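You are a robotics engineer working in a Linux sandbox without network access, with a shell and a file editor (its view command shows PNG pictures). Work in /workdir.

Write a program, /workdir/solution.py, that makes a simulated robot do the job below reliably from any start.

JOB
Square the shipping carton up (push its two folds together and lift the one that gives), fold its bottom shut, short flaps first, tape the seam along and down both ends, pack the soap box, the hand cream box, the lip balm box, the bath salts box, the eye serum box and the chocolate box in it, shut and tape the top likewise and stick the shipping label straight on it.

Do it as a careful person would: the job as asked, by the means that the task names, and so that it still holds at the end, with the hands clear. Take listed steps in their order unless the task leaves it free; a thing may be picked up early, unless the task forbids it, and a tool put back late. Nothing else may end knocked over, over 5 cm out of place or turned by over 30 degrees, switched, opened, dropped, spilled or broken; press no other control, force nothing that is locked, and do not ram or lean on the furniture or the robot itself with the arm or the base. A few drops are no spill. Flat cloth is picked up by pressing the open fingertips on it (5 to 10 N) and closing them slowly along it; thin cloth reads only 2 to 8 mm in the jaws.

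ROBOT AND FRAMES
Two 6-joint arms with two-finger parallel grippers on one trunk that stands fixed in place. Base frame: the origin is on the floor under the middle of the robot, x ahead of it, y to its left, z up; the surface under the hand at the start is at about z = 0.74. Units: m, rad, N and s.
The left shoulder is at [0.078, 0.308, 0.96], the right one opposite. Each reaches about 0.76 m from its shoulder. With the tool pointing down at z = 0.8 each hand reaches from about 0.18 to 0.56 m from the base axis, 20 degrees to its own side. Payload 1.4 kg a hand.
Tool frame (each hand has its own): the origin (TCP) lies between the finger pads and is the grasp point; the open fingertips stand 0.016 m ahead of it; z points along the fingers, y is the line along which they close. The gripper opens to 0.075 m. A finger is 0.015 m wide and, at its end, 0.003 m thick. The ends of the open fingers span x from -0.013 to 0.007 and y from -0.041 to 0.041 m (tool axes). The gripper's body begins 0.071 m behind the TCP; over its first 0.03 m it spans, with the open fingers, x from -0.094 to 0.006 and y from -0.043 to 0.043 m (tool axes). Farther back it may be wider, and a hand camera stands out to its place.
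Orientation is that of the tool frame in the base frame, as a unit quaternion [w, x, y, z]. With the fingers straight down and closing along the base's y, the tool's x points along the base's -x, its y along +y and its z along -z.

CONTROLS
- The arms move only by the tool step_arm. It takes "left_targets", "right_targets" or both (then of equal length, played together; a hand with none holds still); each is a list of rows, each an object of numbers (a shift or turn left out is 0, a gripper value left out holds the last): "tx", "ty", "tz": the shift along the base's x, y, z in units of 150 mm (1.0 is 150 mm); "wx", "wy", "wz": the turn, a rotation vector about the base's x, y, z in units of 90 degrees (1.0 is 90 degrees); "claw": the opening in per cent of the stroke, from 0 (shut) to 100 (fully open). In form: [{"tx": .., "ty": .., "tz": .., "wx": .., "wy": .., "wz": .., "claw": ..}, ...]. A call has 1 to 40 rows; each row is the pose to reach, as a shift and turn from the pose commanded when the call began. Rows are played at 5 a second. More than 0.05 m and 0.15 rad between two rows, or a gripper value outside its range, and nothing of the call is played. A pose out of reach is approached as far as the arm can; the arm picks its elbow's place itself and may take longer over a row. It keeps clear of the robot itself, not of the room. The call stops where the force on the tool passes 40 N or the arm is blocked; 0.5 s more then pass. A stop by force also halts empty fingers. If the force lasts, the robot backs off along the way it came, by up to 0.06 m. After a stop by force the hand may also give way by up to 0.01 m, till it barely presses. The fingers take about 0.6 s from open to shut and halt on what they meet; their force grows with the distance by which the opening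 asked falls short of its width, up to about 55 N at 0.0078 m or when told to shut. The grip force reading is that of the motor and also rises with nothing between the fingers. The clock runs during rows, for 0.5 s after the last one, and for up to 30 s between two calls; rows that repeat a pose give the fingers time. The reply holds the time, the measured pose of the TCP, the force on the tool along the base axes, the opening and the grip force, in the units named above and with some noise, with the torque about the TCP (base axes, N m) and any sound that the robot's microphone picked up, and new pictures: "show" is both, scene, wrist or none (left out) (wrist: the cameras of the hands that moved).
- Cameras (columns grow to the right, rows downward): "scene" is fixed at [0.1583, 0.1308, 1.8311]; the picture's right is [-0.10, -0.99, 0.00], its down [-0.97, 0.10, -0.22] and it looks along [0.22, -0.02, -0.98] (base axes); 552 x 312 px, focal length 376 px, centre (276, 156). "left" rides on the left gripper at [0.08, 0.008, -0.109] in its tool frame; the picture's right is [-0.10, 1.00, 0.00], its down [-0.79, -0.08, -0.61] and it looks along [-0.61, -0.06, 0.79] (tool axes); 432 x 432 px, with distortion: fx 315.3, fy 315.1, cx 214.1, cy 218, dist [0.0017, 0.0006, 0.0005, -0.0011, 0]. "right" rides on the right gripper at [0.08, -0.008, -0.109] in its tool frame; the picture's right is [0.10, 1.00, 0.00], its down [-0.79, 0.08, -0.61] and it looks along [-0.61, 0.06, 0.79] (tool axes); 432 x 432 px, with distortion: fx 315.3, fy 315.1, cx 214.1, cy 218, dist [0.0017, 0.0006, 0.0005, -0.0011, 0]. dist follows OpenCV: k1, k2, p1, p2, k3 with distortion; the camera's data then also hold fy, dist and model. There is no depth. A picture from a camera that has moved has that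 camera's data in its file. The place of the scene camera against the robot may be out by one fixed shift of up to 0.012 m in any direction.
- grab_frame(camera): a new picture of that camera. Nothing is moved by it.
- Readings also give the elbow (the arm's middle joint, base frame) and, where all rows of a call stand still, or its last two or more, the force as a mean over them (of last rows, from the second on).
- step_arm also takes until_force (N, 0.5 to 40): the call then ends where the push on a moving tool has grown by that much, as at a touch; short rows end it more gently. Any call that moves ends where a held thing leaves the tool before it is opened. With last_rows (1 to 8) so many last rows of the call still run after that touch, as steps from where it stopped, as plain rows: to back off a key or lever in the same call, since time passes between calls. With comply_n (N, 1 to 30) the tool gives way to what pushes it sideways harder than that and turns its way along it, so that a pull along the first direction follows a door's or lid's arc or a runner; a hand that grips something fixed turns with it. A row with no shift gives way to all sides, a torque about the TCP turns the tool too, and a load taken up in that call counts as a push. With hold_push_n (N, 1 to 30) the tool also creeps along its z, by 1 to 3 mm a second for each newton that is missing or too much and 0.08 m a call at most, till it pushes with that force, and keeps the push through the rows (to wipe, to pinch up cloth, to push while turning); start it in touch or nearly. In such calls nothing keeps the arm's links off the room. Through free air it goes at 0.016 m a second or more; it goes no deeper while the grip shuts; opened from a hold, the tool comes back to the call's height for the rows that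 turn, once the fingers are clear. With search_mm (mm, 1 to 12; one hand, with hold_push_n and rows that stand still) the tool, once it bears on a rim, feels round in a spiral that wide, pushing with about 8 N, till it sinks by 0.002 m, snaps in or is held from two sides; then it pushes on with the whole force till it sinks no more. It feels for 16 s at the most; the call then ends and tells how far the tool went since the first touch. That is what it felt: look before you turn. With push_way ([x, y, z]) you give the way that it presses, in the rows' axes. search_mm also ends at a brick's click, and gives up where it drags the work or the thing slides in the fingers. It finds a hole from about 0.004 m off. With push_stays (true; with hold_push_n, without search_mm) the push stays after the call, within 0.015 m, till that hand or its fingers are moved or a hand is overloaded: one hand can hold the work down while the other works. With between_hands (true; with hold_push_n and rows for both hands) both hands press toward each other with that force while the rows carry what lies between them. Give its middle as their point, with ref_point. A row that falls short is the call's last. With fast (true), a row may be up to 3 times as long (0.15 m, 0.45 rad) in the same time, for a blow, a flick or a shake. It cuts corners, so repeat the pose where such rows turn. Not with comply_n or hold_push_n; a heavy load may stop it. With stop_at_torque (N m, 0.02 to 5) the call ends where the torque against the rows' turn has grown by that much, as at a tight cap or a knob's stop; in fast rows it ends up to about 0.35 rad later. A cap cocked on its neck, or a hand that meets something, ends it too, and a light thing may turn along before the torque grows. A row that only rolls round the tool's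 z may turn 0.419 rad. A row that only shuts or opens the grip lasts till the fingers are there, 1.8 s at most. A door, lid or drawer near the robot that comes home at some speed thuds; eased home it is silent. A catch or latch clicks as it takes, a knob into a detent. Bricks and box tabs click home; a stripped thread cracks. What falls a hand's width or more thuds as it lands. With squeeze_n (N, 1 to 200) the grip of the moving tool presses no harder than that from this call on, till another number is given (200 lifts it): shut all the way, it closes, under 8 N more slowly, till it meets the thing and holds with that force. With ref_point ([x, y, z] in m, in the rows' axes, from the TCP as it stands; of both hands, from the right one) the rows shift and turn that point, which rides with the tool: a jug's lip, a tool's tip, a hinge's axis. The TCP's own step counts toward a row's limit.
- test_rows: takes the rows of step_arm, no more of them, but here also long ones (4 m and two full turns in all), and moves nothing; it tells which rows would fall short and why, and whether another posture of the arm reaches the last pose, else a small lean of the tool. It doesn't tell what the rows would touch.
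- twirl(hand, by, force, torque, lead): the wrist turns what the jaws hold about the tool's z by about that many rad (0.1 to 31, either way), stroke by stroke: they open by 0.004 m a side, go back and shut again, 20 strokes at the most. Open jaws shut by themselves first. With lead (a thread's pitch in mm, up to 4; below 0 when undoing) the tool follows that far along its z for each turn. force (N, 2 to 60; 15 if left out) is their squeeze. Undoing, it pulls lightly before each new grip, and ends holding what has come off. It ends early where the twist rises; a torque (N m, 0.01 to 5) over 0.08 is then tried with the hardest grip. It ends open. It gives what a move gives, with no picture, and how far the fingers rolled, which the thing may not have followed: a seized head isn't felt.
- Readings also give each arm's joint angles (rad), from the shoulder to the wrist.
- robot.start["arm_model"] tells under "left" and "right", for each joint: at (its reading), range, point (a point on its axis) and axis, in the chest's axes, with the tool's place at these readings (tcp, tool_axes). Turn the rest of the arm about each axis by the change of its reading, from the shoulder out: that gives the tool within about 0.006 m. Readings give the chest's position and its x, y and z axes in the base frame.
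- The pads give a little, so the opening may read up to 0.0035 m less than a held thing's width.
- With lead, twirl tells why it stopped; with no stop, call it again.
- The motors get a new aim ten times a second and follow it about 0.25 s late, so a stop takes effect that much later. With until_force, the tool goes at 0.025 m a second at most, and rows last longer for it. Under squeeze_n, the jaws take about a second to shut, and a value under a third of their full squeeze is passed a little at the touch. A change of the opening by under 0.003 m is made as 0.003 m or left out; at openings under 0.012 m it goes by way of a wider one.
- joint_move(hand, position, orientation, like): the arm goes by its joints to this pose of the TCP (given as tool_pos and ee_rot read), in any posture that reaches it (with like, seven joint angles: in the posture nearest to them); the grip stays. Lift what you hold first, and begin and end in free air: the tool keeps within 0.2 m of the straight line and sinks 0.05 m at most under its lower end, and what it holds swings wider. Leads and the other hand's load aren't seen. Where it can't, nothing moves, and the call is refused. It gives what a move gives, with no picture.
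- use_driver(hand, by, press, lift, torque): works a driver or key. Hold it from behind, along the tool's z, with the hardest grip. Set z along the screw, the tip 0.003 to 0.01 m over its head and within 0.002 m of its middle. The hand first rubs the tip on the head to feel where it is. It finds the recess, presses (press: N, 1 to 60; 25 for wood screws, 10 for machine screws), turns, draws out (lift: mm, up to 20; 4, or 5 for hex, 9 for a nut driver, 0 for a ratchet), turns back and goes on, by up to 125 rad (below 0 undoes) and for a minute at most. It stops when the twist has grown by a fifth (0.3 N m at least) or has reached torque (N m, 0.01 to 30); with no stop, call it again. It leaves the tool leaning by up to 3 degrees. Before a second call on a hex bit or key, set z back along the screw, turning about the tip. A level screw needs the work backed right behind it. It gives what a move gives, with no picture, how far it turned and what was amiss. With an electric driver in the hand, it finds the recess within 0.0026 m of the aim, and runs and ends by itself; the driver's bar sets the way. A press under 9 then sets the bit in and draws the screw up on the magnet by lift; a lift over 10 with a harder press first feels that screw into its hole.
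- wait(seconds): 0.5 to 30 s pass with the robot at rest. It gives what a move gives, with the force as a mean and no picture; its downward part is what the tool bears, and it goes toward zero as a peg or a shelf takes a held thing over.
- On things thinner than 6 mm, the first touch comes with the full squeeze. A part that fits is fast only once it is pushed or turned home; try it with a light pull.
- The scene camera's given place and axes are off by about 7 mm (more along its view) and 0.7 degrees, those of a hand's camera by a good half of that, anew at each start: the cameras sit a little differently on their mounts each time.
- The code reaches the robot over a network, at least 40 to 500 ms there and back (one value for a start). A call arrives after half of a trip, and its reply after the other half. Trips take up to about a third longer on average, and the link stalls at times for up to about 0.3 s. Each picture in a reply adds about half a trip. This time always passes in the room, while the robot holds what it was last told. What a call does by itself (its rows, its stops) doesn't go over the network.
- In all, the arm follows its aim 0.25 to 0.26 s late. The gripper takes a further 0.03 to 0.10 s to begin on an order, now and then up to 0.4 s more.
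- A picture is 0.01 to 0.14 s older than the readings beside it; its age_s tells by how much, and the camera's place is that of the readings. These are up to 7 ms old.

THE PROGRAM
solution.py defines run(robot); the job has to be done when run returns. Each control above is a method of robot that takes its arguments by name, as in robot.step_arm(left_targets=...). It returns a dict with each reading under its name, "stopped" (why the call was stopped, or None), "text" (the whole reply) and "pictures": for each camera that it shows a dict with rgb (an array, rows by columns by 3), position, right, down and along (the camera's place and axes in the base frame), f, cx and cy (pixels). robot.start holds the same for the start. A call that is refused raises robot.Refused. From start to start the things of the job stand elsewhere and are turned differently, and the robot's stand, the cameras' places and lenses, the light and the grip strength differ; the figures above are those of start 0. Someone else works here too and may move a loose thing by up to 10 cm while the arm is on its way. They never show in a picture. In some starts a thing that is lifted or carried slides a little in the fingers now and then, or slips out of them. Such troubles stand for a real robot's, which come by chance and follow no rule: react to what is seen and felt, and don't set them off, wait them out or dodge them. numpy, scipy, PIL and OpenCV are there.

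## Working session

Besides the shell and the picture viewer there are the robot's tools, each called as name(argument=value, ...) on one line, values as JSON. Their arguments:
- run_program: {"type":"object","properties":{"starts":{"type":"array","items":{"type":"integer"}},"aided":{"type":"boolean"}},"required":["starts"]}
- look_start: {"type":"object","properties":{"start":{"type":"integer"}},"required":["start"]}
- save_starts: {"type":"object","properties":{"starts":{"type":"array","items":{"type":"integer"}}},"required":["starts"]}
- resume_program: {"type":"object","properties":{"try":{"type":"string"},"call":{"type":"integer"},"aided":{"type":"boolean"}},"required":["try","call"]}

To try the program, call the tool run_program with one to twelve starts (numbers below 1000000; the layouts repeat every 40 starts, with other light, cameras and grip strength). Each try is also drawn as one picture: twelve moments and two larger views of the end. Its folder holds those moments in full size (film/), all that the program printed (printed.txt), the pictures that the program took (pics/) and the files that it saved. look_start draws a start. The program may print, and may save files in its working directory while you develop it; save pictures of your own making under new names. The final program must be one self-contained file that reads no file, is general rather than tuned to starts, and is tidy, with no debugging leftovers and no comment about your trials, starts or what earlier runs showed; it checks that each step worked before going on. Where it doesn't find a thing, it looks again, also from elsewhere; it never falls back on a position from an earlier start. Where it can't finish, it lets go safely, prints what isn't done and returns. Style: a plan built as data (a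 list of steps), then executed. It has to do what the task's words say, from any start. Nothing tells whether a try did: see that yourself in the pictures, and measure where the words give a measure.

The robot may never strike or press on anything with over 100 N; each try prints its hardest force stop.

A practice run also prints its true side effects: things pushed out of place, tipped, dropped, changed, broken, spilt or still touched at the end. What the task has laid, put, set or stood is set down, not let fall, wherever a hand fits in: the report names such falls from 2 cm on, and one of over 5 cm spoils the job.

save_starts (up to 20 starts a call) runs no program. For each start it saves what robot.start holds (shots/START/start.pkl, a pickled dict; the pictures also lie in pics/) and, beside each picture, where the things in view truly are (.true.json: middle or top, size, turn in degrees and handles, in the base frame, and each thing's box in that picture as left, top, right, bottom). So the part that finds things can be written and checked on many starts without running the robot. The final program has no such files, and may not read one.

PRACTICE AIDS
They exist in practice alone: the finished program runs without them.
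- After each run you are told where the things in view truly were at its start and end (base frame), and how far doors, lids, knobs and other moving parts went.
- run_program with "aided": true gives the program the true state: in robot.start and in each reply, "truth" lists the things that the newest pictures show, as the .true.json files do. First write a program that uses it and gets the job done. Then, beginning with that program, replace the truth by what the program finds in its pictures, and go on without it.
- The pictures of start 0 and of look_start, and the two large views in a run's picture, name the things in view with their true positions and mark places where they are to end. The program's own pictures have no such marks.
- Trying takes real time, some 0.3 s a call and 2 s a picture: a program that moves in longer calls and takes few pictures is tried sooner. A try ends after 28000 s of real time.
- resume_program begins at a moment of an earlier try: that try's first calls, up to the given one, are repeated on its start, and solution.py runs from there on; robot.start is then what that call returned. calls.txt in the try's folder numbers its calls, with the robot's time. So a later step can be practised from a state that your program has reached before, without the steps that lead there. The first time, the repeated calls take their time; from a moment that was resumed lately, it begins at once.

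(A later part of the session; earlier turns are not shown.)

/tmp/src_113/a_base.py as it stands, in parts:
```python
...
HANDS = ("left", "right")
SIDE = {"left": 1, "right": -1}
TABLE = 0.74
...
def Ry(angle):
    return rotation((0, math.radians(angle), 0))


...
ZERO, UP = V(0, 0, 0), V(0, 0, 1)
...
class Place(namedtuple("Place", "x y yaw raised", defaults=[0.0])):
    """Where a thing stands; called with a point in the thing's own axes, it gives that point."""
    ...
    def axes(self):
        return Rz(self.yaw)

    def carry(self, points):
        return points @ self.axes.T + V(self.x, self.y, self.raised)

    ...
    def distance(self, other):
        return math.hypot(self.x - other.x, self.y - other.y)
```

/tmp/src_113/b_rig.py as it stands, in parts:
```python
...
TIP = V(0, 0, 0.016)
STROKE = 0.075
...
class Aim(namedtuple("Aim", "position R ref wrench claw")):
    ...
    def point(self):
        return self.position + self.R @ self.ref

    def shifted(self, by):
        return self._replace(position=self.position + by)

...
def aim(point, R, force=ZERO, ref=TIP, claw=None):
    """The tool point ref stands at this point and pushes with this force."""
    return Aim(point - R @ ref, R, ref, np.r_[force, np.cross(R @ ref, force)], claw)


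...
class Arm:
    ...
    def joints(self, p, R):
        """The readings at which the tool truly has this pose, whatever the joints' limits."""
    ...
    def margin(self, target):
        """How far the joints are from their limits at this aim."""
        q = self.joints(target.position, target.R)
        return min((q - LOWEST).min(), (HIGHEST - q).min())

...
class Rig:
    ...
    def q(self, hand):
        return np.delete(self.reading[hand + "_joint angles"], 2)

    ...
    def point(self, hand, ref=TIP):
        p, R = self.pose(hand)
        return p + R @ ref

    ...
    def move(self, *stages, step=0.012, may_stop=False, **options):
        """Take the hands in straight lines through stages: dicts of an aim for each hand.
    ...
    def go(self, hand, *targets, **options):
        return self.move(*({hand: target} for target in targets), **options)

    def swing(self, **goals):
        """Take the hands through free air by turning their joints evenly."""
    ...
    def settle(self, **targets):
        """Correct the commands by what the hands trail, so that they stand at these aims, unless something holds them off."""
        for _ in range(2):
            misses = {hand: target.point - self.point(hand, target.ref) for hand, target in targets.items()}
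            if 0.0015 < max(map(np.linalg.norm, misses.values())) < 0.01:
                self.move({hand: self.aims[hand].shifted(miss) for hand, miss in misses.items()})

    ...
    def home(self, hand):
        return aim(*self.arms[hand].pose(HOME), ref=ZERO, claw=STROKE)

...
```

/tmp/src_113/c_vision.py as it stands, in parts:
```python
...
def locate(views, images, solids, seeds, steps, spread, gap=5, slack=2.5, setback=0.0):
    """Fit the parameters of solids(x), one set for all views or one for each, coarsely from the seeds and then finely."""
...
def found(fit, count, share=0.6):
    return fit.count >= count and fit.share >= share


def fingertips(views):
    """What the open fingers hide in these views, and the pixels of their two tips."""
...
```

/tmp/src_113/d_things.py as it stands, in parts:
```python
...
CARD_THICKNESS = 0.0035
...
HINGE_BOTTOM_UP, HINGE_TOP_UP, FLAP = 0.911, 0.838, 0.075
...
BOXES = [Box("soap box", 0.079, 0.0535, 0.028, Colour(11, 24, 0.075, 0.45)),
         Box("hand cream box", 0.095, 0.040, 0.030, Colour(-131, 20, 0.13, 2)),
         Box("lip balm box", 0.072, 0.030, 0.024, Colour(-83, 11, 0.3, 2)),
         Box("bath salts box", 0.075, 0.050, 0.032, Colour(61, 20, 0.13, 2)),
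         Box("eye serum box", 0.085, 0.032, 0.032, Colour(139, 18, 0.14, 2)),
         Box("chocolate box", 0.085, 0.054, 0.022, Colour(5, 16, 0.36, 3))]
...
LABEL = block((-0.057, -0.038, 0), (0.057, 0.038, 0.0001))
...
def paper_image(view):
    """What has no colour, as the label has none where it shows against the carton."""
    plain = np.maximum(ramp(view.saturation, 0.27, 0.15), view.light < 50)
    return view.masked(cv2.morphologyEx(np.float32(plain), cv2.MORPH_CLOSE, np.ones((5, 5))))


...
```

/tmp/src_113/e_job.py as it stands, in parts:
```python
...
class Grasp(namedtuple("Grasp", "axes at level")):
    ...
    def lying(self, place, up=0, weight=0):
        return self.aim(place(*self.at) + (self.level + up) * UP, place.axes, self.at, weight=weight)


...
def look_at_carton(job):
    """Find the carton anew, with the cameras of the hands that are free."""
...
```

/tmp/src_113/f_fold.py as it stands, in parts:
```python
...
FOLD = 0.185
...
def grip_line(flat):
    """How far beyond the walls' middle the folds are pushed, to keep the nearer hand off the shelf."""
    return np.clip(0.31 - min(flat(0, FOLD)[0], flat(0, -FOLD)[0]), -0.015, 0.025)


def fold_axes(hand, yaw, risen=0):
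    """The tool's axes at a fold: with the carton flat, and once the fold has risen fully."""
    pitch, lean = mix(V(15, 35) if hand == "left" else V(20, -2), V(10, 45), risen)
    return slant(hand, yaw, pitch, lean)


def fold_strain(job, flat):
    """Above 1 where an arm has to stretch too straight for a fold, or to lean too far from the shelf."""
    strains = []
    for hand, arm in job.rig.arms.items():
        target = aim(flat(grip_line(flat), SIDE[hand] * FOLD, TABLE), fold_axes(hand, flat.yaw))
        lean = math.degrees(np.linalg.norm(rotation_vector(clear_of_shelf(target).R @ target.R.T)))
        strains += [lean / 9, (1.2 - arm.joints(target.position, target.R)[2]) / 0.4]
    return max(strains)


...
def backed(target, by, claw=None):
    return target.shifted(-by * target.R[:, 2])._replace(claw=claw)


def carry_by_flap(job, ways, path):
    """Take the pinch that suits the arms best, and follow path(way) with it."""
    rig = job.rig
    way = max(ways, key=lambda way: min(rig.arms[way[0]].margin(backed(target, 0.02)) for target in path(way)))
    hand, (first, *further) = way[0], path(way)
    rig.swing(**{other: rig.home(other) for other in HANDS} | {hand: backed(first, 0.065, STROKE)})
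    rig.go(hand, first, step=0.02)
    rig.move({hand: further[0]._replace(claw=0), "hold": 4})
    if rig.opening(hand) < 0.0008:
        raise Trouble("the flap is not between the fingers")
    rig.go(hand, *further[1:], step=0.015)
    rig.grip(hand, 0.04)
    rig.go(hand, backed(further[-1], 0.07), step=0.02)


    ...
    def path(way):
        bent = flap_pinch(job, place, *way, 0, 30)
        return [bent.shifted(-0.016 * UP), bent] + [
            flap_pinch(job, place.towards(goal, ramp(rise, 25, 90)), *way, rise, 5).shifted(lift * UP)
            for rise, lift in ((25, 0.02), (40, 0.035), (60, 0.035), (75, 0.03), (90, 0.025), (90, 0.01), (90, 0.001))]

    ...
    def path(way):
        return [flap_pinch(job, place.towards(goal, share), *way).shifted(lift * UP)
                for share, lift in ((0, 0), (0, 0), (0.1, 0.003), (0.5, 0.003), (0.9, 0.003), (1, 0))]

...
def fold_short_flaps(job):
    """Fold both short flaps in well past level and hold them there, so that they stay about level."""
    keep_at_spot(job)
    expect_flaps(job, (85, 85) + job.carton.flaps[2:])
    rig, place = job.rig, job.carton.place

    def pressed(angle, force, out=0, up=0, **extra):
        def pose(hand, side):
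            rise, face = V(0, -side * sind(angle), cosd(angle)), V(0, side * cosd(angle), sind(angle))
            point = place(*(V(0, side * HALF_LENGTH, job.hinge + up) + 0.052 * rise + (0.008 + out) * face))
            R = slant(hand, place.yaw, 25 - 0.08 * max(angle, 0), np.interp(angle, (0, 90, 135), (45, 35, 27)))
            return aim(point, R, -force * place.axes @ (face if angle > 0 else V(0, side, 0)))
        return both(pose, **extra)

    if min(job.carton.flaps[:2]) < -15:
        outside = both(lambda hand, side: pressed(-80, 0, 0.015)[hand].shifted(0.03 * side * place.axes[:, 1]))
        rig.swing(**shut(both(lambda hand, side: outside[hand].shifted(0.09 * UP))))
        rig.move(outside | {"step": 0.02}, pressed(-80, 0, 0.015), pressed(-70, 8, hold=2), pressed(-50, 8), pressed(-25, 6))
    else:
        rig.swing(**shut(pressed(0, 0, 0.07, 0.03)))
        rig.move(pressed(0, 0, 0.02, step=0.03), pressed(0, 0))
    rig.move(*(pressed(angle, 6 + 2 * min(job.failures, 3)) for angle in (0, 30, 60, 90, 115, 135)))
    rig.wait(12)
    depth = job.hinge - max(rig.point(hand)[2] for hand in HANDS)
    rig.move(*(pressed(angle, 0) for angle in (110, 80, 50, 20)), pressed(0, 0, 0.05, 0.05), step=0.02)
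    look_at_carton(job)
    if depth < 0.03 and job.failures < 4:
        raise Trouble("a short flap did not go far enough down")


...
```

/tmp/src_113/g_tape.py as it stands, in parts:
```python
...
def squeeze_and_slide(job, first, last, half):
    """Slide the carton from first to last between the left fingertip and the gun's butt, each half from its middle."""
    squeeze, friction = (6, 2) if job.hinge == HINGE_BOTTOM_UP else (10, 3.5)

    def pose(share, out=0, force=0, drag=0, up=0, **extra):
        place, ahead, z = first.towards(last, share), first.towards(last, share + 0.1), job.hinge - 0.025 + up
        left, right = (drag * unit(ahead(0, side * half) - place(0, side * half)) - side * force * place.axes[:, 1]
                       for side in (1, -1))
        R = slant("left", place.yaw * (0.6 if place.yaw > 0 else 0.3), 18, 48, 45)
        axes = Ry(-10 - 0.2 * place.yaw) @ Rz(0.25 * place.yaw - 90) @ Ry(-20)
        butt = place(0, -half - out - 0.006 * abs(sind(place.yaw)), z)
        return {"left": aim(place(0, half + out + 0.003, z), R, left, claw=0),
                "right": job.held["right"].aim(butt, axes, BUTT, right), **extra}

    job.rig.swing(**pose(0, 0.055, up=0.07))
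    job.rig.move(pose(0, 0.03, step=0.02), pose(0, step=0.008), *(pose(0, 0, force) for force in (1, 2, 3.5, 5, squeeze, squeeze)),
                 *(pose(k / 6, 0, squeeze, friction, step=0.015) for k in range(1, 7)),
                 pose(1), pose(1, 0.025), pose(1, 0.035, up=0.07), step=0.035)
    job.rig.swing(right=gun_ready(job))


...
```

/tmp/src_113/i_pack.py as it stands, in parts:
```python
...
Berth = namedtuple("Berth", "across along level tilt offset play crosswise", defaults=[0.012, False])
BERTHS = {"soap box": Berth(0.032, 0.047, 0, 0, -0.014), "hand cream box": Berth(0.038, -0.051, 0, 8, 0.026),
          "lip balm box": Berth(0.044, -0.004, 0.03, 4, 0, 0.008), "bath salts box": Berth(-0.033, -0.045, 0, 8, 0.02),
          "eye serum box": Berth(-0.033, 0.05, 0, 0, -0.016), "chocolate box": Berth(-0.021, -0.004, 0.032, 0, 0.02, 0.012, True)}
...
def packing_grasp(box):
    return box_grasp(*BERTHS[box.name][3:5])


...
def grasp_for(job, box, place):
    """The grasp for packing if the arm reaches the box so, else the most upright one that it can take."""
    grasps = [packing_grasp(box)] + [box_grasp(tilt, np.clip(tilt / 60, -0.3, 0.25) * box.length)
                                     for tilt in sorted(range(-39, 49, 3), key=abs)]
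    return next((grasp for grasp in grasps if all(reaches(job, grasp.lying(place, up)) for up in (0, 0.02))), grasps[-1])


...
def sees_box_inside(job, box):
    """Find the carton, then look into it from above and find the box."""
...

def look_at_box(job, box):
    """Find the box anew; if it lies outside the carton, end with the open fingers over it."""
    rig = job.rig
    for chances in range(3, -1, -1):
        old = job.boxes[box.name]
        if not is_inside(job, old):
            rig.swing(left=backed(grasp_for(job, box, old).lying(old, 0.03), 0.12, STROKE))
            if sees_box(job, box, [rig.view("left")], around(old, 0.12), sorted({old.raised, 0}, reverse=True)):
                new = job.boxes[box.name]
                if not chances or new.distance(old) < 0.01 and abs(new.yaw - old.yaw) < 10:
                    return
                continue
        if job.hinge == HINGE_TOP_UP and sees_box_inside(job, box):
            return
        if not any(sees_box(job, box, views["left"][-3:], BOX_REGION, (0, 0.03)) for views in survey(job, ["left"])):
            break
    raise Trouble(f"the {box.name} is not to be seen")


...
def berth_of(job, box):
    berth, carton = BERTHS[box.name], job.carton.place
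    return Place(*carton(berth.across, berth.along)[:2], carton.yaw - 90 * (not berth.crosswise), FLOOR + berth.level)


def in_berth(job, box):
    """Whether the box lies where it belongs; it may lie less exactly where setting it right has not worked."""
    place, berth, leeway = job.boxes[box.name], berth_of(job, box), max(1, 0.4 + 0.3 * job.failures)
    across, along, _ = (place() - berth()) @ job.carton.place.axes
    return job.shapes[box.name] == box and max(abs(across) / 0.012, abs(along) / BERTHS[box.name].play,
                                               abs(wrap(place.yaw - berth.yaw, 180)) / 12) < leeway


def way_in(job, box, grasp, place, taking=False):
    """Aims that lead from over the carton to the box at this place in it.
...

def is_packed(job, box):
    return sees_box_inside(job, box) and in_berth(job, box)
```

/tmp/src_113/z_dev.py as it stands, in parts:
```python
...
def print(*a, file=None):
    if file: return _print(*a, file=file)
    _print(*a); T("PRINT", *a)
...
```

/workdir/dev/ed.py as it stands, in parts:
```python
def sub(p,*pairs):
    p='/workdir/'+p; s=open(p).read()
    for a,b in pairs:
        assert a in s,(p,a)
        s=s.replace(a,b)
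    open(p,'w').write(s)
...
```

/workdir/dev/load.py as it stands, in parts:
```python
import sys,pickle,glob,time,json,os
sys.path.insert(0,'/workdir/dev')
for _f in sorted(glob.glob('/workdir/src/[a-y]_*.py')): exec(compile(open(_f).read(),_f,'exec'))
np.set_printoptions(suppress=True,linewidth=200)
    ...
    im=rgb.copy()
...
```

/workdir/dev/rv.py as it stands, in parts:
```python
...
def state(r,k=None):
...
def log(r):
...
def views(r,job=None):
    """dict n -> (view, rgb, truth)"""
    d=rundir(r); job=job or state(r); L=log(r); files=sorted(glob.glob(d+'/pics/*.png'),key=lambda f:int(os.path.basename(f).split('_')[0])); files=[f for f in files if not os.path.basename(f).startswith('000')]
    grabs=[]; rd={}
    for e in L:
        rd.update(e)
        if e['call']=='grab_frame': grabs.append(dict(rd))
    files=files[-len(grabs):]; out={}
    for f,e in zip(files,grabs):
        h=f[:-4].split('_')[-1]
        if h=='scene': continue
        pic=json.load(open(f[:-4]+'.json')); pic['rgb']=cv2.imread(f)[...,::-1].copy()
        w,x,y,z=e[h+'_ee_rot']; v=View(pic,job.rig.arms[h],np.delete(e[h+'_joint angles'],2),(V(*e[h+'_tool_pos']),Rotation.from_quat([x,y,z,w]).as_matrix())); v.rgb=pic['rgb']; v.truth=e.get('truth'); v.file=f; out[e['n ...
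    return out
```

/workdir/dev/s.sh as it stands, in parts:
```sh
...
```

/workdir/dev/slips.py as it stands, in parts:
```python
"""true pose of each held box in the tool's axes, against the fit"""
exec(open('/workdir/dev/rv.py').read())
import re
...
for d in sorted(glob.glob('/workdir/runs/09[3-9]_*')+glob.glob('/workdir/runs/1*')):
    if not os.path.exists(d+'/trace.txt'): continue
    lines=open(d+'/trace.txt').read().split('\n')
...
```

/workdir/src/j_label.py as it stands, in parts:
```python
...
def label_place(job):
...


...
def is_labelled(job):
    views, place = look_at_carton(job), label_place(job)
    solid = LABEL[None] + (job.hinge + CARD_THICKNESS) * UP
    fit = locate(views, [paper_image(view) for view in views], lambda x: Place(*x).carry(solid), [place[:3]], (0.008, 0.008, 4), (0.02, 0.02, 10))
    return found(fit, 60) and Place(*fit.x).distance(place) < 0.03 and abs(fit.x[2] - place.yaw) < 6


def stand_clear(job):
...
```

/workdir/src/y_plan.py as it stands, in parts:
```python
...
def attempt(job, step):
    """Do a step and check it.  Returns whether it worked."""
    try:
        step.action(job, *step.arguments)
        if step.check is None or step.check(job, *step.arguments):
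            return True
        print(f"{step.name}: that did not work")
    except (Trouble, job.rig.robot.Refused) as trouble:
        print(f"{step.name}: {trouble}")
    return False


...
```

```bash
cd /workdir && cat > /tmp/a.py <<'E'
exec(open('/workdir/dev/rv.py').read())
rows=[]
for d in sorted(sum((glob.glob(f'/workdir/runs/{k}_start*') for k in (105,106,107,108,109,113)),[])):
    r=d.split('/')[-1].replace('start','')
    if not os.path.exists(d+'/state_4.txt'): continue
    tr=open(d+'/trace.txt').read(); n=tr.count('==== 4 '); 
    try: j0,j=state(r,3),state(r,4)
    except Exception as e: continue
    f=j.flat; m=[]
    for hand,arm in j.rig.arms.items():
        t=aim(f(grip_line(f), SIDE[hand]*FOLD, TABLE), fold_axes(hand,f.yaw)); m.append(arm.margin(t))
    blk=''.join(l[28:60] if 'blocked' not in l else 'B' for l in tr.split('\n') if l.startswith('PRINT square') and 'did not work' not in l)
    rows.append((f.yaw,f'{r} yaw0 {j0.flat.yaw:.0f} -> ({f.x:.2f},{f.y:.2f},{f.yaw:.0f}) strain {fold_strain(j,f):.2f} m {m[0]:.2f} {m[1]:.2f} tries {n} {blk}'))
for y,s in sorted(rows):
    if 'tries 1' not in s or abs(y)>17: print(s)
print(len(rows))
E
python3 /tmp/a.py; sed -n '/^def fingertips/,/^def /p' src/c_vision.py; head -24 runs/113_start203/trace.txt | grep -v "fit" | cut -c1-120 | tail -8
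```

```text
109_155 yaw0 -26 -> (0.42,0.11,-26) strain 0.81 m 0.27 0.83 tries 1 
108_153 yaw0 -21 -> (0.41,0.01,-21) strain 0.33 m 0.84 0.74 tries 1 
109_174 yaw0 -33 -> (0.42,0.13,-21) strain 0.00 m 0.59 0.85 tries 5 BBthe carton does not give
113_235 yaw0 -26 -> (0.43,0.12,-20) strain 0.29 m 0.42 0.98 tries 2 
113_224 yaw0 -37 -> (0.42,0.07,-20) strain 0.04 m 0.50 0.88 tries 1 
108_145 yaw0 -18 -> (0.41,0.05,-19) strain 0.00 m 0.81 0.82 tries 2 
109_186 yaw0 -28 -> (0.42,0.17,-18) strain 0.31 m 0.35 0.89 tries 4 Bthe carton does not give
109_184 yaw0 -38 -> (0.41,0.07,-18) strain 0.00 m 0.61 0.86 tries 2 the carton does not give
113_204 yaw0 -32 -> (0.46,0.24,-9) strain 0.66 m 0.32 0.66 tries 4 BB
108_148 yaw0 -15 -> (0.38,0.19,-9) strain 0.00 m 0.75 0.97 tries 2 
109_182 yaw0 5 -> (0.35,0.19,5) strain 0.56 m 0.85 1.08 tries 2 
109_177 yaw0 6 -> (0.50,-0.06,8) strain 0.00 m 1.05 1.27 tries 2 the carton does not stand as it 
108_149 yaw0 20 -> (0.54,0.09,20) strain 0.82 m 0.90 0.37 tries 1 
109_158 yaw0 27 -> (0.50,0.12,27) strain 0.63 m 0.69 0.45 tries 1 
35
def fingertips(views):
    """What the open fingers hide in these views, and the pixels of their two tips."""
    brightest = np.max([view.light for view in views], 0)
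    _, labels = cv2.connectedComponents((brightest < 0.62 * np.median(brightest[:150])).astype(np.uint8))
    shade = np.isin(labels, [labels[310, 70], labels[310, 370], labels[420, 216]]) & (labels > 0)
    p, R = views[0].arm.pose(views[0].q)
    tips = []
    for column, row in views[0].project(FINGERTIPS @ R.T + p).astype(int):
        rows, columns = np.nonzero(shade[row - 28:row + 28, column - 25:column + 25])
        if not len(rows) or rows.min() == 0:
            raise Trouble("the fingertips do not stand out in the pictures")
        tips.append((column - 25 + columns[rows < rows.min() + 3].mean(), row - 28 + rows.min()))
    return cv2.dilate(shade.astype(np.uint8), np.ones((9, 9))) > 0, np.array(tips)


def gap(a, b):
[15] right t=32 
[16] t=37 | l [0.209 0.159 1.084] e[-1  1 -1] r1 F[ 1 -0  0] op75 | r [ 0.357 -0.235  0.965] e[ 1 -2 -1] r1 F[ 1 -0  0] 
[17] left t=37 
[18] right t=37 
PRINT calibrate the arms: the fingertips do not stand out in the pictures
==== None withdraw
[20] t=40 | l [0.182 0.173 1.109] e[-1  0 -3] r1 F[ 1  0 -1] op75 | r [ 0.355 -0.265  1.018] e[ 0  1 -3] r0 F[-0 -0 -2] 
[21] t=48 | l [0.18  0.227 1.066] e[-0  1 -1] r1 F[-1 -0 -2] op75 | r [ 0.181 -0.225  1.069] e[1 1 1] r1 F[ 1 -1  0] op7
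```

```bash
cd /workdir && cat > /tmp/a.py <<'E'
exec(open('/workdir/dev/rv.py').read())
ims=[]
for d in sorted(glob.glob('/workdir/runs/113_start*')):
    r=d.split('/')[-1].replace('start','')
    job=state(r,1); L=log(r)
    files=sorted(glob.glob(d+'/pics/*.png'),key=lambda f:int(os.path.basename(f).split('_')[0])); files=[f for f in files if not os.path.basename(f).startswith('000')][:12]
    out=r
    for h in HANDS:
        lights=[]
        for f in files:
            if f.endswith(h+'.png'):
                logs=np.log(cv2.GaussianBlur(cv2.imread(f).astype(np.float32),(0,0),0.7)+6); lights.append(np.exp(logs.mean(-1))-6)
        b=np.max(lights,0); m=np.median(b[:150])
        out+=f' | {h} med {m:.0f} min above {np.percentile(b[120:165,100:320],1)/m:.2f} finger {b[215:240,108:130].max()/m:.2f} {b[205:230,305:320].max()/m:.2f}'
        if r=='113_203': ims+=[np.uint8(np.clip(b,0,255)),np.uint8(b<0.62*m)*255]
    print(out)
cv2.imwrite('/tmp/a.png',np.hstack(ims))
E
python3 /tmp/a.py
```

```text
113_200 | left med 168 min above 0.86 finger 0.45 1.48 | right med 169 min above 0.85 finger 1.02 0.95
113_201 | left med 160 min above 0.75 finger 0.90 0.41 | right med 185 min above 0.79 finger 0.56 0.48
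113_202 | left med 151 min above 0.81 finger 0.91 0.49 | right med 176 min above 0.82 finger 0.61 1.14
113_203 | left med 172 min above 0.84 finger 1.01 0.78 | right med 155 min above 0.85 finger 1.40 1.06
113_204 | left med 149 min above 0.86 finger 0.60 0.51 | right med 183 min above 0.77 finger 0.50 1.13
113_205 | left med 201 min above 0.77 finger 1.20 1.01 | right med 223 min above 0.73 finger 0.53 0.50
113_206 | left med 237 min above 0.70 finger 0.61 0.40 | right med 235 min above 0.70 finger 0.74 1.05
113_207 | left med 197 min above 0.78 finger 0.48 0.46 | right med 188 min above 0.82 finger 1.29 1.28
113_219 | left med 152 min above 0.83 finger 0.47 1.03 | right med 194 min above 0.78 finger 1.30 0.99
113_224 | left med 180 min above 0.82 finger 0.80 0.43 | right med 185 min above 0.79 finger 1.27 0.99
113_227 | left med 169 min above 0.80 finger 0.49 0.50 | right med 179 min above 0.82 finger 1.24 1.01
113_235 | left med 152 min above 0.85 finger 1.39 0.46 | right med 180 min above 0.84 finger 0.66 1.26
```

View /tmp/a.png

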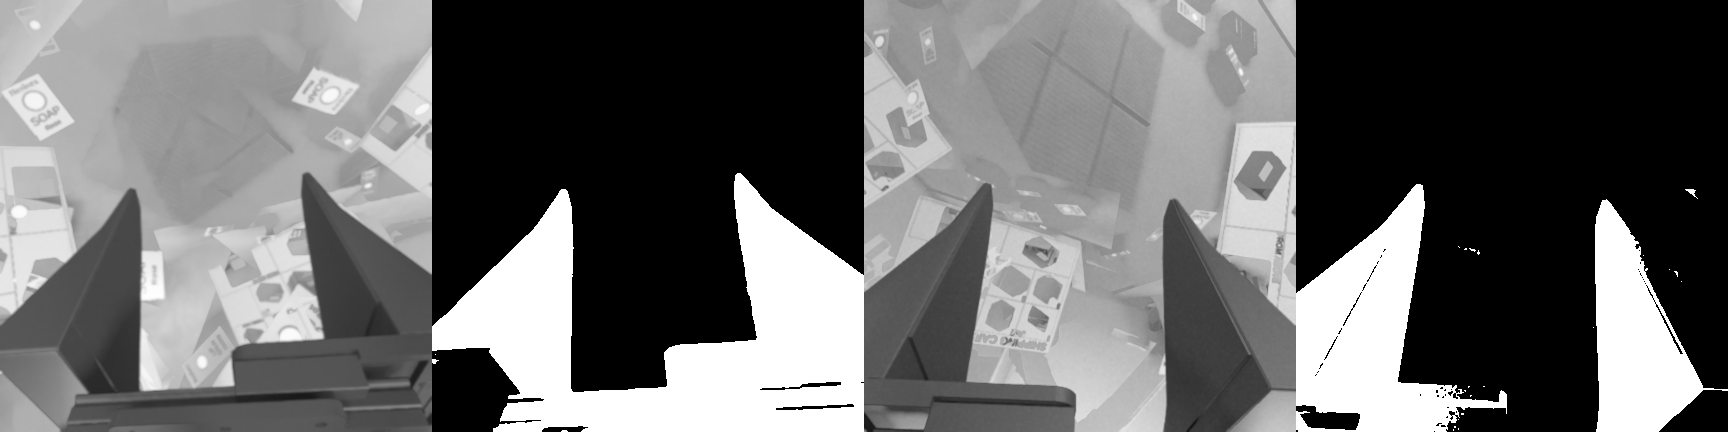

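```bash
cd /workdir && python3 - <<'E'
exec(open('/workdir/dev/ed.py').read())
sub('src/c_vision.py',
('(brightest < 0.62 * np.median','(brightest < 0.65 * np.median'),
('np.isin(labels, [labels[310, 70], labels[310, 370], labels[420, 216]])','np.isin(labels, np.r_[labels[310, 50:100], labels[310, 335:385], labels[420, 150:280]])'))
sub('src/f_fold.py',
('pressed(angle, 6 + 2 * min(job.failures, 3))','pressed(angle, 6)'),
('''    depth = job.hinge - max(rig.point(hand)[2] for hand in HANDS)
''','''    caught = [hand for hand in HANDS if rig.point(hand)[2] > job.hinge - 0.03]
'''),
('''    if depth < 0.03 and job.failures < 4:
''','''    if len(caught) == 1 and job.hinge == HINGE_TOP_UP:
        draw_box_clear(job, SIDE[caught[0]])
    if caught:
'''),
('''    """Above 1 where an arm has to stretch too straight for a fold, or to lean too far from the shelf."""
    strains = []
''','''    """Near 1 where the carton lies too aslant, or an arm has to stretch too straight for a fold or to lean too far from the shelf."""
    strains = [-flat.yaw / 22]
'''))
sub('src/g_tape.py',
('*(pose(0, 0, force) for force in (1, 2, 3.5, 5, squeeze, squeeze)),','*(pose(0, 0, force) for force in np.linspace(1, squeeze, 8)),\n                 pose(0, 0, squeeze, friction / 2),'))
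sub('src/i_pack.py',
('Berth(0.044, -0.004, 0.03','Berth(0.044, -0.005, 0.03'),
('''def look_at_box(job, box):
''','''def over_box(job, box, place):
    """Where the open fingers stand for a close look: pitched ahead for a far box, since a stretched arm shakes."""
    arm, low = job.rig.arms["left"], grasp_for(job, box, place).lying(place, 0.03)
    poses = [backed(aim(low.point, Ry(-pitch) @ low.R, ref=low.ref), 0.12, STROKE) for pitch in range(0, 31, 3)]
    return next((pose for pose in poses if arm.joints(pose.position, pose.R)[2] > 0.85), poses[-1])


def look_at_box(job, box):
'''),
('''    rig = job.rig
    for chances in range(3, -1, -1):
''','''    rig, surveys = job.rig, 0
    for chances in range(3, -1, -1):
'''),
('rig.swing(left=backed(grasp_for(job, box, old).lying(old, 0.03), 0.12, STROKE))','rig.swing(left=over_box(job, box, old))'),
('''                continue
        if job.hinge == HINGE_TOP_UP and sees_box_inside(job, box):
            return
''','''                continue
            if surveys > 1:
                return
        if job.hinge == HINGE_TOP_UP and sees_box_inside(job, box):
            return
        surveys += 1
'''),
('''def is_packed(job, box):
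    return sees_box_inside(job, box) and in_berth(job, box)
''','''def is_packed(job, box):
    return sees_box_inside(job, box) and in_berth(job, box)


def draw_box_clear(job, side):
    """With a fingertip on its top, draw the box that lies lengthwise in the upper layer from under the short flap on this side."""
    rig, carton = job.rig, job.carton.place
    box = next(box for box in BOXES if BERTHS[box.name].level and not BERTHS[box.name].crosswise)
    berth, way = berth_of(job, box), -side * carton.axes[:, 1]
    R = way_in(job, box, packing_grasp(box), berth)[-1].R
    top = carton(BERTHS[box.name].across, 0.012, TABLE + berth.raised + box.height)
    touching, pressing = aim(top, R), aim(top, R, -(4 + min(job.failures, 3)) * UP)
    rig.swing(left=backed(touching, 0.14, 0), right=rig.home("right"))
    rig.go("left", backed(touching, 0.012), step=0.015)
    rig.settle(left=backed(touching, 0.012))
    rig.move({"left": touching, "step": 0.005}, {"left": pressing, "hold": 2})
    start = rig.point("left")
    for reach in np.arange(0.008, 0.04, 0.003):
        rig.move({"left": pressing.shifted(reach * way), "hold": 1})
        if (rig.point("left") - start) @ way > 0.008:
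            break
    end = aim(rig.point("left"), R)
    rig.move({"left": end, "hold": 1}, {"left": backed(end, 0.14), "step": 0.015})
'''))
sub('src/j_label.py',
('''    views, place = look_at_carton(job), label_place(job)
    solid = LABEL[None] + (job.hinge + CARD_THICKNESS) * UP
    fit = locate(views, [paper_image(view) for view in views], lambda x: Place(*x).carry(solid), [place[:3]], (0.008, 0.008, 4), (0.02, 0.02, 10))
    return found(fit, 60) and Place(*fit.x).distance(place) < 0.03 and abs(fit.x[2] - place.yaw) < 6
''','''    views, place = look_at_carton(job), label_place(job)
    solid = LABEL[None] + (job.hinge + CARD_THICKNESS) * UP
    fits = (locate([view], [paper_image(view)], lambda x: Place(*x).carry(solid), [place[:3]], (0.008, 0.008, 4), (0.02, 0.02, 10))
            for view in views)
    return any(found(fit, 30) and Place(*fit.x).distance(place) < 0.03 and abs(fit.x[2] - place.yaw) < 6 for fit in fits)
'''))
E
python3 dev/lint.py; cat > /tmp/a.py <<'E'
exec(open('/workdir/dev/rv.py').read())
job=state('113_201',20); arm=job.rig.arms['left']
for box in (BOXES[4],BOXES[5]):
  for x,y in ((0.25,0.3),(0.4,0.4),(0.5,0.35),(0.55,0.39),(0.535,0.5),(0.6,0.46),(0.65,0.25),(0.67,0.49)):
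    p=Place(x,y,5); t=over_box(job,box,p); g=grasp_for(job,box,p).lying(p); q=arm.joints(t.position,t.R)
    print(box.name[:4],x,y,'look tilt %.0f'%np.degrees(np.arccos(-t.R[2,2])),'grasp tilt %.0f'%np.degrees(np.arccos(-g.R[2,2])),'elbow %.2f wrist %.2f margin %.2f'%(q[2],q[3],arm.margin(t)),'tip z %.3f'%(t.position+t.R@TIP)[2], 'grasp elbow %.2f'%arm.joints(g.position,g.R)[2])
for r in ('113_203','113_206','113_205','113_201'):
    job=state(r,1); vs=views(r,job)
    for h in HANDS:
        own=[v for n,v in sorted(vs.items()) if v.arm.name==h][:6]; old=job.rig.arms[h].shade; job.rig.arms[h].error=job.rig.arms[h].error*0
        s,t=fingertips(own); print(r,h,t.round(0).tolist(),s.sum(),old.sum())
E
python3 /tmp/a.py; python3 dev/build.py from=113_235:21 stop=23 show=box
```

```text
eye  0.25 0.3 look tilt 15 grasp tilt 15 elbow 1.85 wrist 1.22 margin 0.31 tip z 0.895 grasp elbow 2.24
eye  0.4 0.4 look tilt 0 grasp tilt 0 elbow 1.42 wrist 1.14 margin 0.38 tip z 0.899 grasp elbow 1.73
eye  0.5 0.35 look tilt 6 grasp tilt 0 elbow 1.03 wrist 1.20 margin 0.33 tip z 0.898 grasp elbow 1.10
eye  0.55 0.39 look tilt 9 grasp tilt 3 elbow 0.85 wrist 1.22 margin 0.30 tip z 0.898 grasp elbow 0.85
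eye  0.535 0.5 look tilt 12 grasp tilt 6 elbow 0.90 wrist 1.16 margin 0.36 tip z 0.897 grasp elbow 0.85
eye  0.6 0.46 look tilt 18 grasp tilt 15 elbow 0.96 wrist 1.01 margin 0.46 tip z 0.894 grasp elbow 0.87
eye  0.65 0.25 look tilt 21 grasp tilt 21 elbow 0.86 wrist 0.99 margin 0.36 tip z 0.892 grasp elbow 0.82
eye  0.67 0.49 look tilt 30 grasp tilt 30 elbow 1.00 wrist 0.74 margin 0.50 tip z 0.885 grasp elbow 0.66
choc 0.25 0.3 look tilt 15 grasp tilt 15 elbow 1.85 wrist 1.22 margin 0.31 tip z 0.895 grasp elbow 2.24
choc 0.4 0.4 look tilt 0 grasp tilt 0 elbow 1.63 wrist 1.08 margin 0.44 tip z 0.899 grasp elbow 1.93
choc 0.5 0.35 look tilt 0 grasp tilt 0 elbow 1.02 wrist 1.30 margin 0.23 tip z 0.899 grasp elbow 1.39
choc 0.55 0.39 look tilt 9 grasp tilt 0 elbow 1.02 wrist 1.15 margin 0.37 tip z 0.898 grasp elbow 0.89
choc 0.535 0.5 look tilt 12 grasp tilt 0 elbow 1.00 wrist 1.12 margin 0.40 tip z 0.897 grasp elbow 0.63
choc 0.6 0.46 look tilt 18 grasp tilt 15 elbow 0.96 wrist 1.01 margin 0.46 tip z 0.894 grasp elbow 0.87
choc 0.65 0.25 look tilt 21 grasp tilt 21 elbow 0.86 wrist 0.99 margin 0.36 tip z 0.892 grasp elbow 0.82
choc 0.67 0.49 look tilt 30 grasp tilt 30 elbow 1.00 wrist 0.74 margin 0.50 tip z 0.885 grasp elbow 0.66
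113_203 left [[131.0, 189.0], [306.0, 173.0]] 59229 59135
113_203 right [[122.0, 183.0], [309.0, 199.0]] 46812 49705
113_206 left [[132.0, 185.0], [303.0, 169.0]] 65447 65084
113_206 right [[128.0, 180.0], [290.0, 194.0]] 59475 58901
113_205 left [[138.0, 183.0], [307.0, 169.0]] 65244 65125
113_205 right [[137.0, 173.0], [312.0, 190.0]] 62374 60658
113_201 left [[134.0, 186.0], [305.0, 171.0]] 63188 61463
113_201 right [[137.0, 162.0], [306.0, 178.0]] 67293 66740
resume 113_start235 call 381
2417 lines
```

resume_program(try="113_start235", call=381, aided=true)

```text
start 235: the program ran to its end; ended at 1091 s after 53 calls; force stops 0; side effects: none; picture: runs/114_start235/film.png
truly, at the start (base frame, m): shipping carton middle [0.457, 0.176, 0.742], turned -116.0 degrees; soap box middle [0.215, 0.311, 0.754], turned -70.0 degrees; shipping carton inside top [0.419, 0.195, 0.818], turned -116.0 degrees; hand cream box middle [0.242, 0.402, 0.755], turned -85.0 degrees; lip balm box middle [0.37, 0.368, 0.752], turned -76.0 degrees; bath salts box middle [0.356, 0.48, 0.756], turned -89.0 degrees; eye serum box middle [0.49, 0.38, 0.756], turned -86.0 degrees; chocolate box middle [0.539, 0.461, 0.751], turned -112.0 degrees; shipping label middle [0.348, -0.36, 0.815], turned -101.0 degrees; shipping carton right bottom flap middle [0.3, 0.047, 0.744], turned to -0.0 degrees (shut 90.0, open 0.0); shipping carton back bottom flap middle [0.313, 0.081, 0.751], turned to 0.0 degrees (shut 90.0, open 0.0); shipping carton back wall middle [0.39, 0.042, 0.751], turned to 178.0 degrees (shut 90.0, open 0.0); blue tape gun middle [0.339, -0.182, 0.769], turned 5.0 degrees; shipping carton left bottom flap middle [0.398, 0.244, 0.748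], turned to 0.0 degrees (shut 90.0, open 0.0); shipping carton back top flap middle [0.467, 0.004, 0.751], turned to 0.0 degrees (shut 90.0, open 0.0); shipping carton front bottom flap middle [0.379, 0.215, 0.742], turned to 0.0 degrees (shut 90.0, open 0.0)
truly, at the end (base frame, m): shipping carton middle [0.333, 0.078, 0.79], turned 108.0 degrees; hand cream box middle [0.458, 0.07, 0.762], turned -159.0 degrees; lip balm box middle [0.447, 0.122, 0.788], turned -163.0 degrees; chocolate box middle [0.391, 0.1, 0.79], turned -77.0 degrees; shipping label middle [0.348, -0.36, 0.815], turned -101.0 degrees; shipping carton front top flap middle [0.362, 0.087, 0.862], turned to 51.9 degrees (shut 90.0, open 0.0); shipping carton right top flap middle [0.383, 0.171, 0.836], turned to 87.2 degrees (shut 90.0, open 0.0); shipping carton left top flap middle [0.429, 0.031, 0.836], turned to 87.3 degrees (shut 90.0, open 0.0); shipping carton right wall middle [0.372, 0.208, 0.79], turned to 90.1 degrees (shut 90.0, open 0.0); shipping carton back top flap middle [0.451, 0.116, 0.861], turned to 52.2 degrees (shut 90.0, open 0.0); shipping carton left wall middle [0.441, -0.005, 0.79], turned to 90.1 degrees (shut 90.0, open 0.0); shipping carton right bottom flap middle [0.383, 0.171, 0.745], turned to 89.7 degrees (shut 90.0, open 0.0); shipping carton left bottom flap middle [0.429, 0.031, 0.745], turned to 89.7 degrees (shut 90.0, open 0.0); shipping carton back wall middle [0.479, 0.125, 0.79], turned to 89.9 degrees (shut 90.0, open 0.0); blue tape gun middle [0.42, -0.208, 0.769], turned -35.0 degrees; label feeder middle [0.374, -0.365, 0.777], turned -101.0 degrees
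truly, parts that move: shipping carton right bottom flap turns from 90 (shut) to 0 (open) degrees: -0 at the start, -0 to 138.6 on the way, 89.7 at the end; shipping carton back bottom flap turns from 90 (shut) to 0 (open) degrees: 0 at the start, -19.4 to 90.4 on the way, 90 at the end; shipping carton back wall turns from 90 (shut) to 0 (open) degrees: 178 at the start, 45 to 178 on the way, 89.9 at the end; shipping carton left bottom flap turns from 90 (shut) to 0 (open) degrees: 0 at the start, 0 to 139.3 on the way, 89.7 at the end; shipping carton back top flap turns from 90 (shut) to 0 (open) degrees: 0 at the start, -2.6 to 90.3 on the way, 52.2 at the end; shipping carton front bottom flap turns from 90 (shut) to 0 (open) degrees: 0 at the start, 0 to 90.3 on the way, 90 at the end; shipping carton left wall turns from 90 (shut) to 0 (open) degrees: 2 at the start, 2 to 135 on the way, 90.1 at the end; shipping carton left top flap turns from 90 (shut) to 0 (open) degrees: 0 at the start, -110.5 to 135.3 on the way, 87.3 at the end
fold the short top flaps: a short flap did not go far enough down
stopped 434 1091
```

```bash
cd /workdir; X=1 W=230 dev/s.sh 114_235 21 60 | sed -E 's/ (soap|hand|bath|eye)\[[^]]*\] y[-0-9.]* t[0-9]*//g'
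```

```text
==== 21 fold the short top flaps
[382] t=944 | l [0.376 0.285 0.913] e[-0 0 -1] F[1 -0 1] | r [0.439 -0.102 0.915] e[-2 -1 0] F[-1 1 -0] 
[383] t=948 | l [0.377 0.216 0.883] e[-8 -13 1] r4 F[0 2 -2] | r [0.419 -0.033 0.883] e[-13 12 1] r4 F[2 -2 -1] 
[384] t=952 | l [0.39 0.159 0.813] e[-8 0 7] F[-2 -2 9] | r [0.416 0.016 0.802] e[-4 -10 -5] r2 F[-2 2 3] 
[386] t=968 | l [0.379 0.257 0.938] e[-2 -1 -2] F[-2 -1 -2] | r [0.435 -0.073 0.936] e[-1 0 -4] F[1 0 -1] 
[387] t=972 | l [0.27 0.205 1.038] e[1 -1 -0] F[0 1 0] | r [0.259 -0.029 1.026] e[1 1 -1] F[0 -1 -0] 
[388] left t=972 C[0.331, 0.081, 0.79] y99 t90 lip[0.452, 0.105, 0.788] y-172.0 t89 eye[0.379, 0.138, 0.763] y-171.0
[389] right t=972 C[0.331, 0.081, 0.79] y99 t90 lip[0.452, 0.105, 0.788] y-172.0 t89 eye[0.379, 0.138, 0.763] y-171.
[390] t=978 | l [0.417 0.12 0.938] e[-1 1 1] F[-3 2 -2] | r [0.182 -0.23 1.059] e[2 -1 -2] F[-1 0 0] 
[391] t=980 | l [0.448 0.112 0.816] e[1 -2 3] F[-2 2 0] 
[392] t=981 | l [0.447 0.116 0.812] e[1 -0 3] F[0 -1 0] 
[393] t=982 | l [0.447 0.116 0.812] e[0 1 3] F[-1 1 0] 
[394] t=983 | l [0.445 0.115 0.797] e[-5 1 -4] F[0 0 2] 
[395] t=984 | l [0.444 0.112 0.797] e[-7 7 -4] r2 F[-1 1 3] 
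[396] t=985 | l [0.444 0.113 0.797] e[-8 10 -4] r2 F[-2 1 4] 
[397] t=986 | l [0.444 0.112 0.796] e[-9 12 -5] r3 F[-3 4 2] 
[398] t=987 | l [0.444 0.109 0.797] e[-9 12 -4] r3 F[-1 1 2] 
[399] t=988 | l [0.444 0.108 0.796] e[-9 14 -5] r3 F[-1 1 1] 
[400] t=990 | l [0.445 0.106 0.796] e[-9 15 -5] r3 F[-1 2 2] 
[401] t=993 | l [0.411 0.112 0.929] e[-1 1 -3] F[-1 0 -1] 
PRINT fold the short top flaps: a short flap did not go far enough down
==== None withdraw
[403] t=996 | l [0.397 0.112 0.981] e[-1 -1 -3] F[1 -1 -1] op12 | r [0.172 -0.235 1.096] e[1 0 -1] r10 F[-0 1 -0] GIVE10 
[404] t=998 | l [0.184 0.22 1.07] e[2 -1 2] F[0 -0 1] | r [0.179 -0.229 1.061] e[-1 -1 0] F[-0 1 -1] 
[405] t=1003 | l [0.269 0.207 1.039] e[-1 -1 1] F[0 -1 3] | r [0.258 -0.031 1.03] e[0 -4 3] F[1 -0 -1] 
[406] left t=1003 C[0.331, 0.081, 0.79] y99 t90 lip[0.453, 0.104, 0.788] y-172.0 t89 eye[0.379, 0.138, 0.763] y-171.
[407] right t=1003 C[0.331, 0.081, 0.79] y99 t90 lip[0.453, 0.104, 0.788] y-172.0 t89 eye[0.379, 0.138, 0.763] y-171
[408] t=1008 | l [0.182 0.221 1.066] e[0 1 -1] F[2 2 0] | r [0.181 -0.229 1.06] e[1 -0 -1] F[-1 0 -2] 
==== 21 fold the short top flaps
[409] t=1011 | l [0.379 0.28 0.922] e[0 0 2] F[-2 -1 0] | r [0.435 -0.093 0.919] e[-3 -2 -1] F[-3 -0 -0] 
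[410] t=1012 | l [0.389 0.211 0.891] e[-1 0 1] F[1 1 1] | r [0.427 -0.023 0.893] e[-0 -1 3] F[-1 -1 1] 
[411] t=1016 | l [0.388 0.169 0.804] e[-11 8 -3] r2 F[-1 -2 4] | r [0.414 0.014 0.803] e[-6 -13 -3] r3 F[-4 1 5] 
[413] t=1032 | l [0.381 0.258 0.939] e[-1 -2 -1] F[-1 -2 -1] | r [0.434 -0.072 0.936] e[-1 -1 -4] F[-3 0 -1] 
[414] t=1037 | l [0.27 0.207 1.039] e[0 -1 1] F[2 0 2] | r [0.26 -0.028 1.026] e[2 -0 -1] F[0 3 1] 
[415] left t=1037 C[0.331, 0.081, 0.79] y99 t90 lip[0.453, 0.104, 0.788] y-172.0 t89 eye[0.379, 0.138, 0.763] y-171.
[416] right t=1037 C[0.331, 0.081, 0.79] y99 t90 lip[0.453, 0.104, 0.788] y-172.0 t89 eye[0.379, 0.138, 0.763] y-171
==== 22 fold the long top flaps
[417] t=1042 | l [0.481 0.278 0.941] e[-3 -2 1] F[-3 -1 -1] | r [0.331 -0.089 0.944] e[1 -1 -1] F[1 0 0] 
[418] t=1046 | l [0.465 0.11 0.885] e[-4 4 -4] r2 F[8 5 4] | r [0.353 0.082 0.89] e[-3 -5 2] F[-13 -7 8] GIVE6 
[419] t=1048 | l [0.466 0.11 0.885] e[-3 5 -4] r2 F[6 3 3] | r [0.357 0.086 0.888] e[-8 -3 7] F[-10 -6 10] 
[420] t=1049 | l [0.466 0.11 0.885] e[-3 5 -4] r2 F[6 3 4] | r [0.363 0.087 0.885] e[-3 -2 3] F[-6 -2 5] 
[421] t=1051 | l [0.466 0.11 0.885] e[-3 5 -4] r2 F[6 2 3] | r [0.366 0.088 0.883] e[1 -1 1] F[-6 0 4] 
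[422] t=1053 | l [0.466 0.11 0.885] e[-3 5 -4] r2 F[6 3 3] | r [0.369 0.088 0.881] e[3 -1 -0] F[-6 0 5] 
[423] t=1055 | l [0.477 0.11 0.891] e[4 4 1] r2 F[-0 1 -1] | r [0.381 0.091 0.84] e[-0 -0 -5] F[1 1 9] 
[425] t=1062 | l [0.481 0.109 0.892] e[3 2 2] F[-1 1 1] | r [0.378 0.092 0.869] e[2 1 0] F[1 1 -0] 
[426] t=1064 | l [0.504 0.111 0.89] e[-2 -1 0] F[-2 -0 0] | r [0.346 0.084 0.896] e[2 -1 -1] F[1 2 0] 
[427] t=1068 | l [0.489 0.087 0.915] e[0 0 -2] F[1 0 -0] | r [0.322 0.083 0.819] e[-3 -0 1] r5 F[1 0 1] GIVE11 
[428] t=1074 | l [0.419 0.092 0.838] e[-9 6 -7] r2 F[-2 1 13] | r [0.33 0.083 0.82] e[4 0 2] r3 F[-0 0 1] GIVE4 
[430] t=1082 | l [0.445 0.084 0.902] e[-3 2 -1] F[-2 1 1] | r [0.307 0.079 0.845] e[1 -0 -3] F[0 0 -0] GIVE11 
[431] t=1084 | l [0.507 0.21 0.981] e[-1 1 2] F[-2 0 -0] | r [0.298 0.076 0.915] e[2 -2 -3] F[-0 -0 -2] 
[432] t=1091 | l [0.272 0.208 1.04] e[3 -1 2] F[1 1 1] | r [0.257 -0.029 1.024] e[0 -2 -3] F[1 -2 -2] 
[433] left t=1091 C[0.333, 0.078, 0.79] y108 t90 lip[0.447, 0.122, 0.788] y-163.0 t89 eye[0.374, 0.144, 0.763] y-161.
[434] right t=1091 C[0.333, 0.078, 0.79] y108 t90 lip[0.447, 0.122, 0.788] y-163.0 t89 eye[0.374, 0.144, 0.763] y-161
PRINT stopped 434 1091
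```

```bash
cd /workdir && grep -n "def draw_box_clear" -A48 src/*.py | cut -d- -f3- | head -90
```

```text
src/i_pack.py:289:def draw_box_clear(job, side):
    """With a fingertip on its top, draw the box that lies lengthwise in the upper layer from under the short flap on this side."""
    rig, carton = job.rig, job.carton.place
    box = next(box for box in BOXES if BERTHS[box.name].level and not BERTHS[box.name].crosswise)
    berth, way = berth_of(job, box), -side * carton.axes[:, 1]
    R = way_in(job, box, packing_grasp(box), berth)[-1].R
    top = carton(BERTHS[box.name].across, 0.012, TABLE + berth.raised + box.height)
    touching, pressing = aim(top, R), aim(top, R, -(4 + min(job.failures, 3)) * UP)
    rig.swing(left=backed(touching, 0.14, 0), right=rig.home("right"))
    rig.go("left", backed(touching, 0.012), step=0.015)
    rig.settle(left=backed(touching, 0.012))
    rig.move({"left": touching, "step": 0.005}, {"left": pressing, "hold": 2})
    start = rig.point("left")
    for reach in np.arange(0.008, 0.04, 0.003):
        rig.move({"left": pressing.shifted(reach * way), "hold": 1})
        if (rig.point("left") - start) @ way > 0.008:
            break
    end = aim(rig.point("left"), R)
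    rig.move({"left": end, "hold": 1}, {"left": backed(end, 0.14), "step": 0.015})
```

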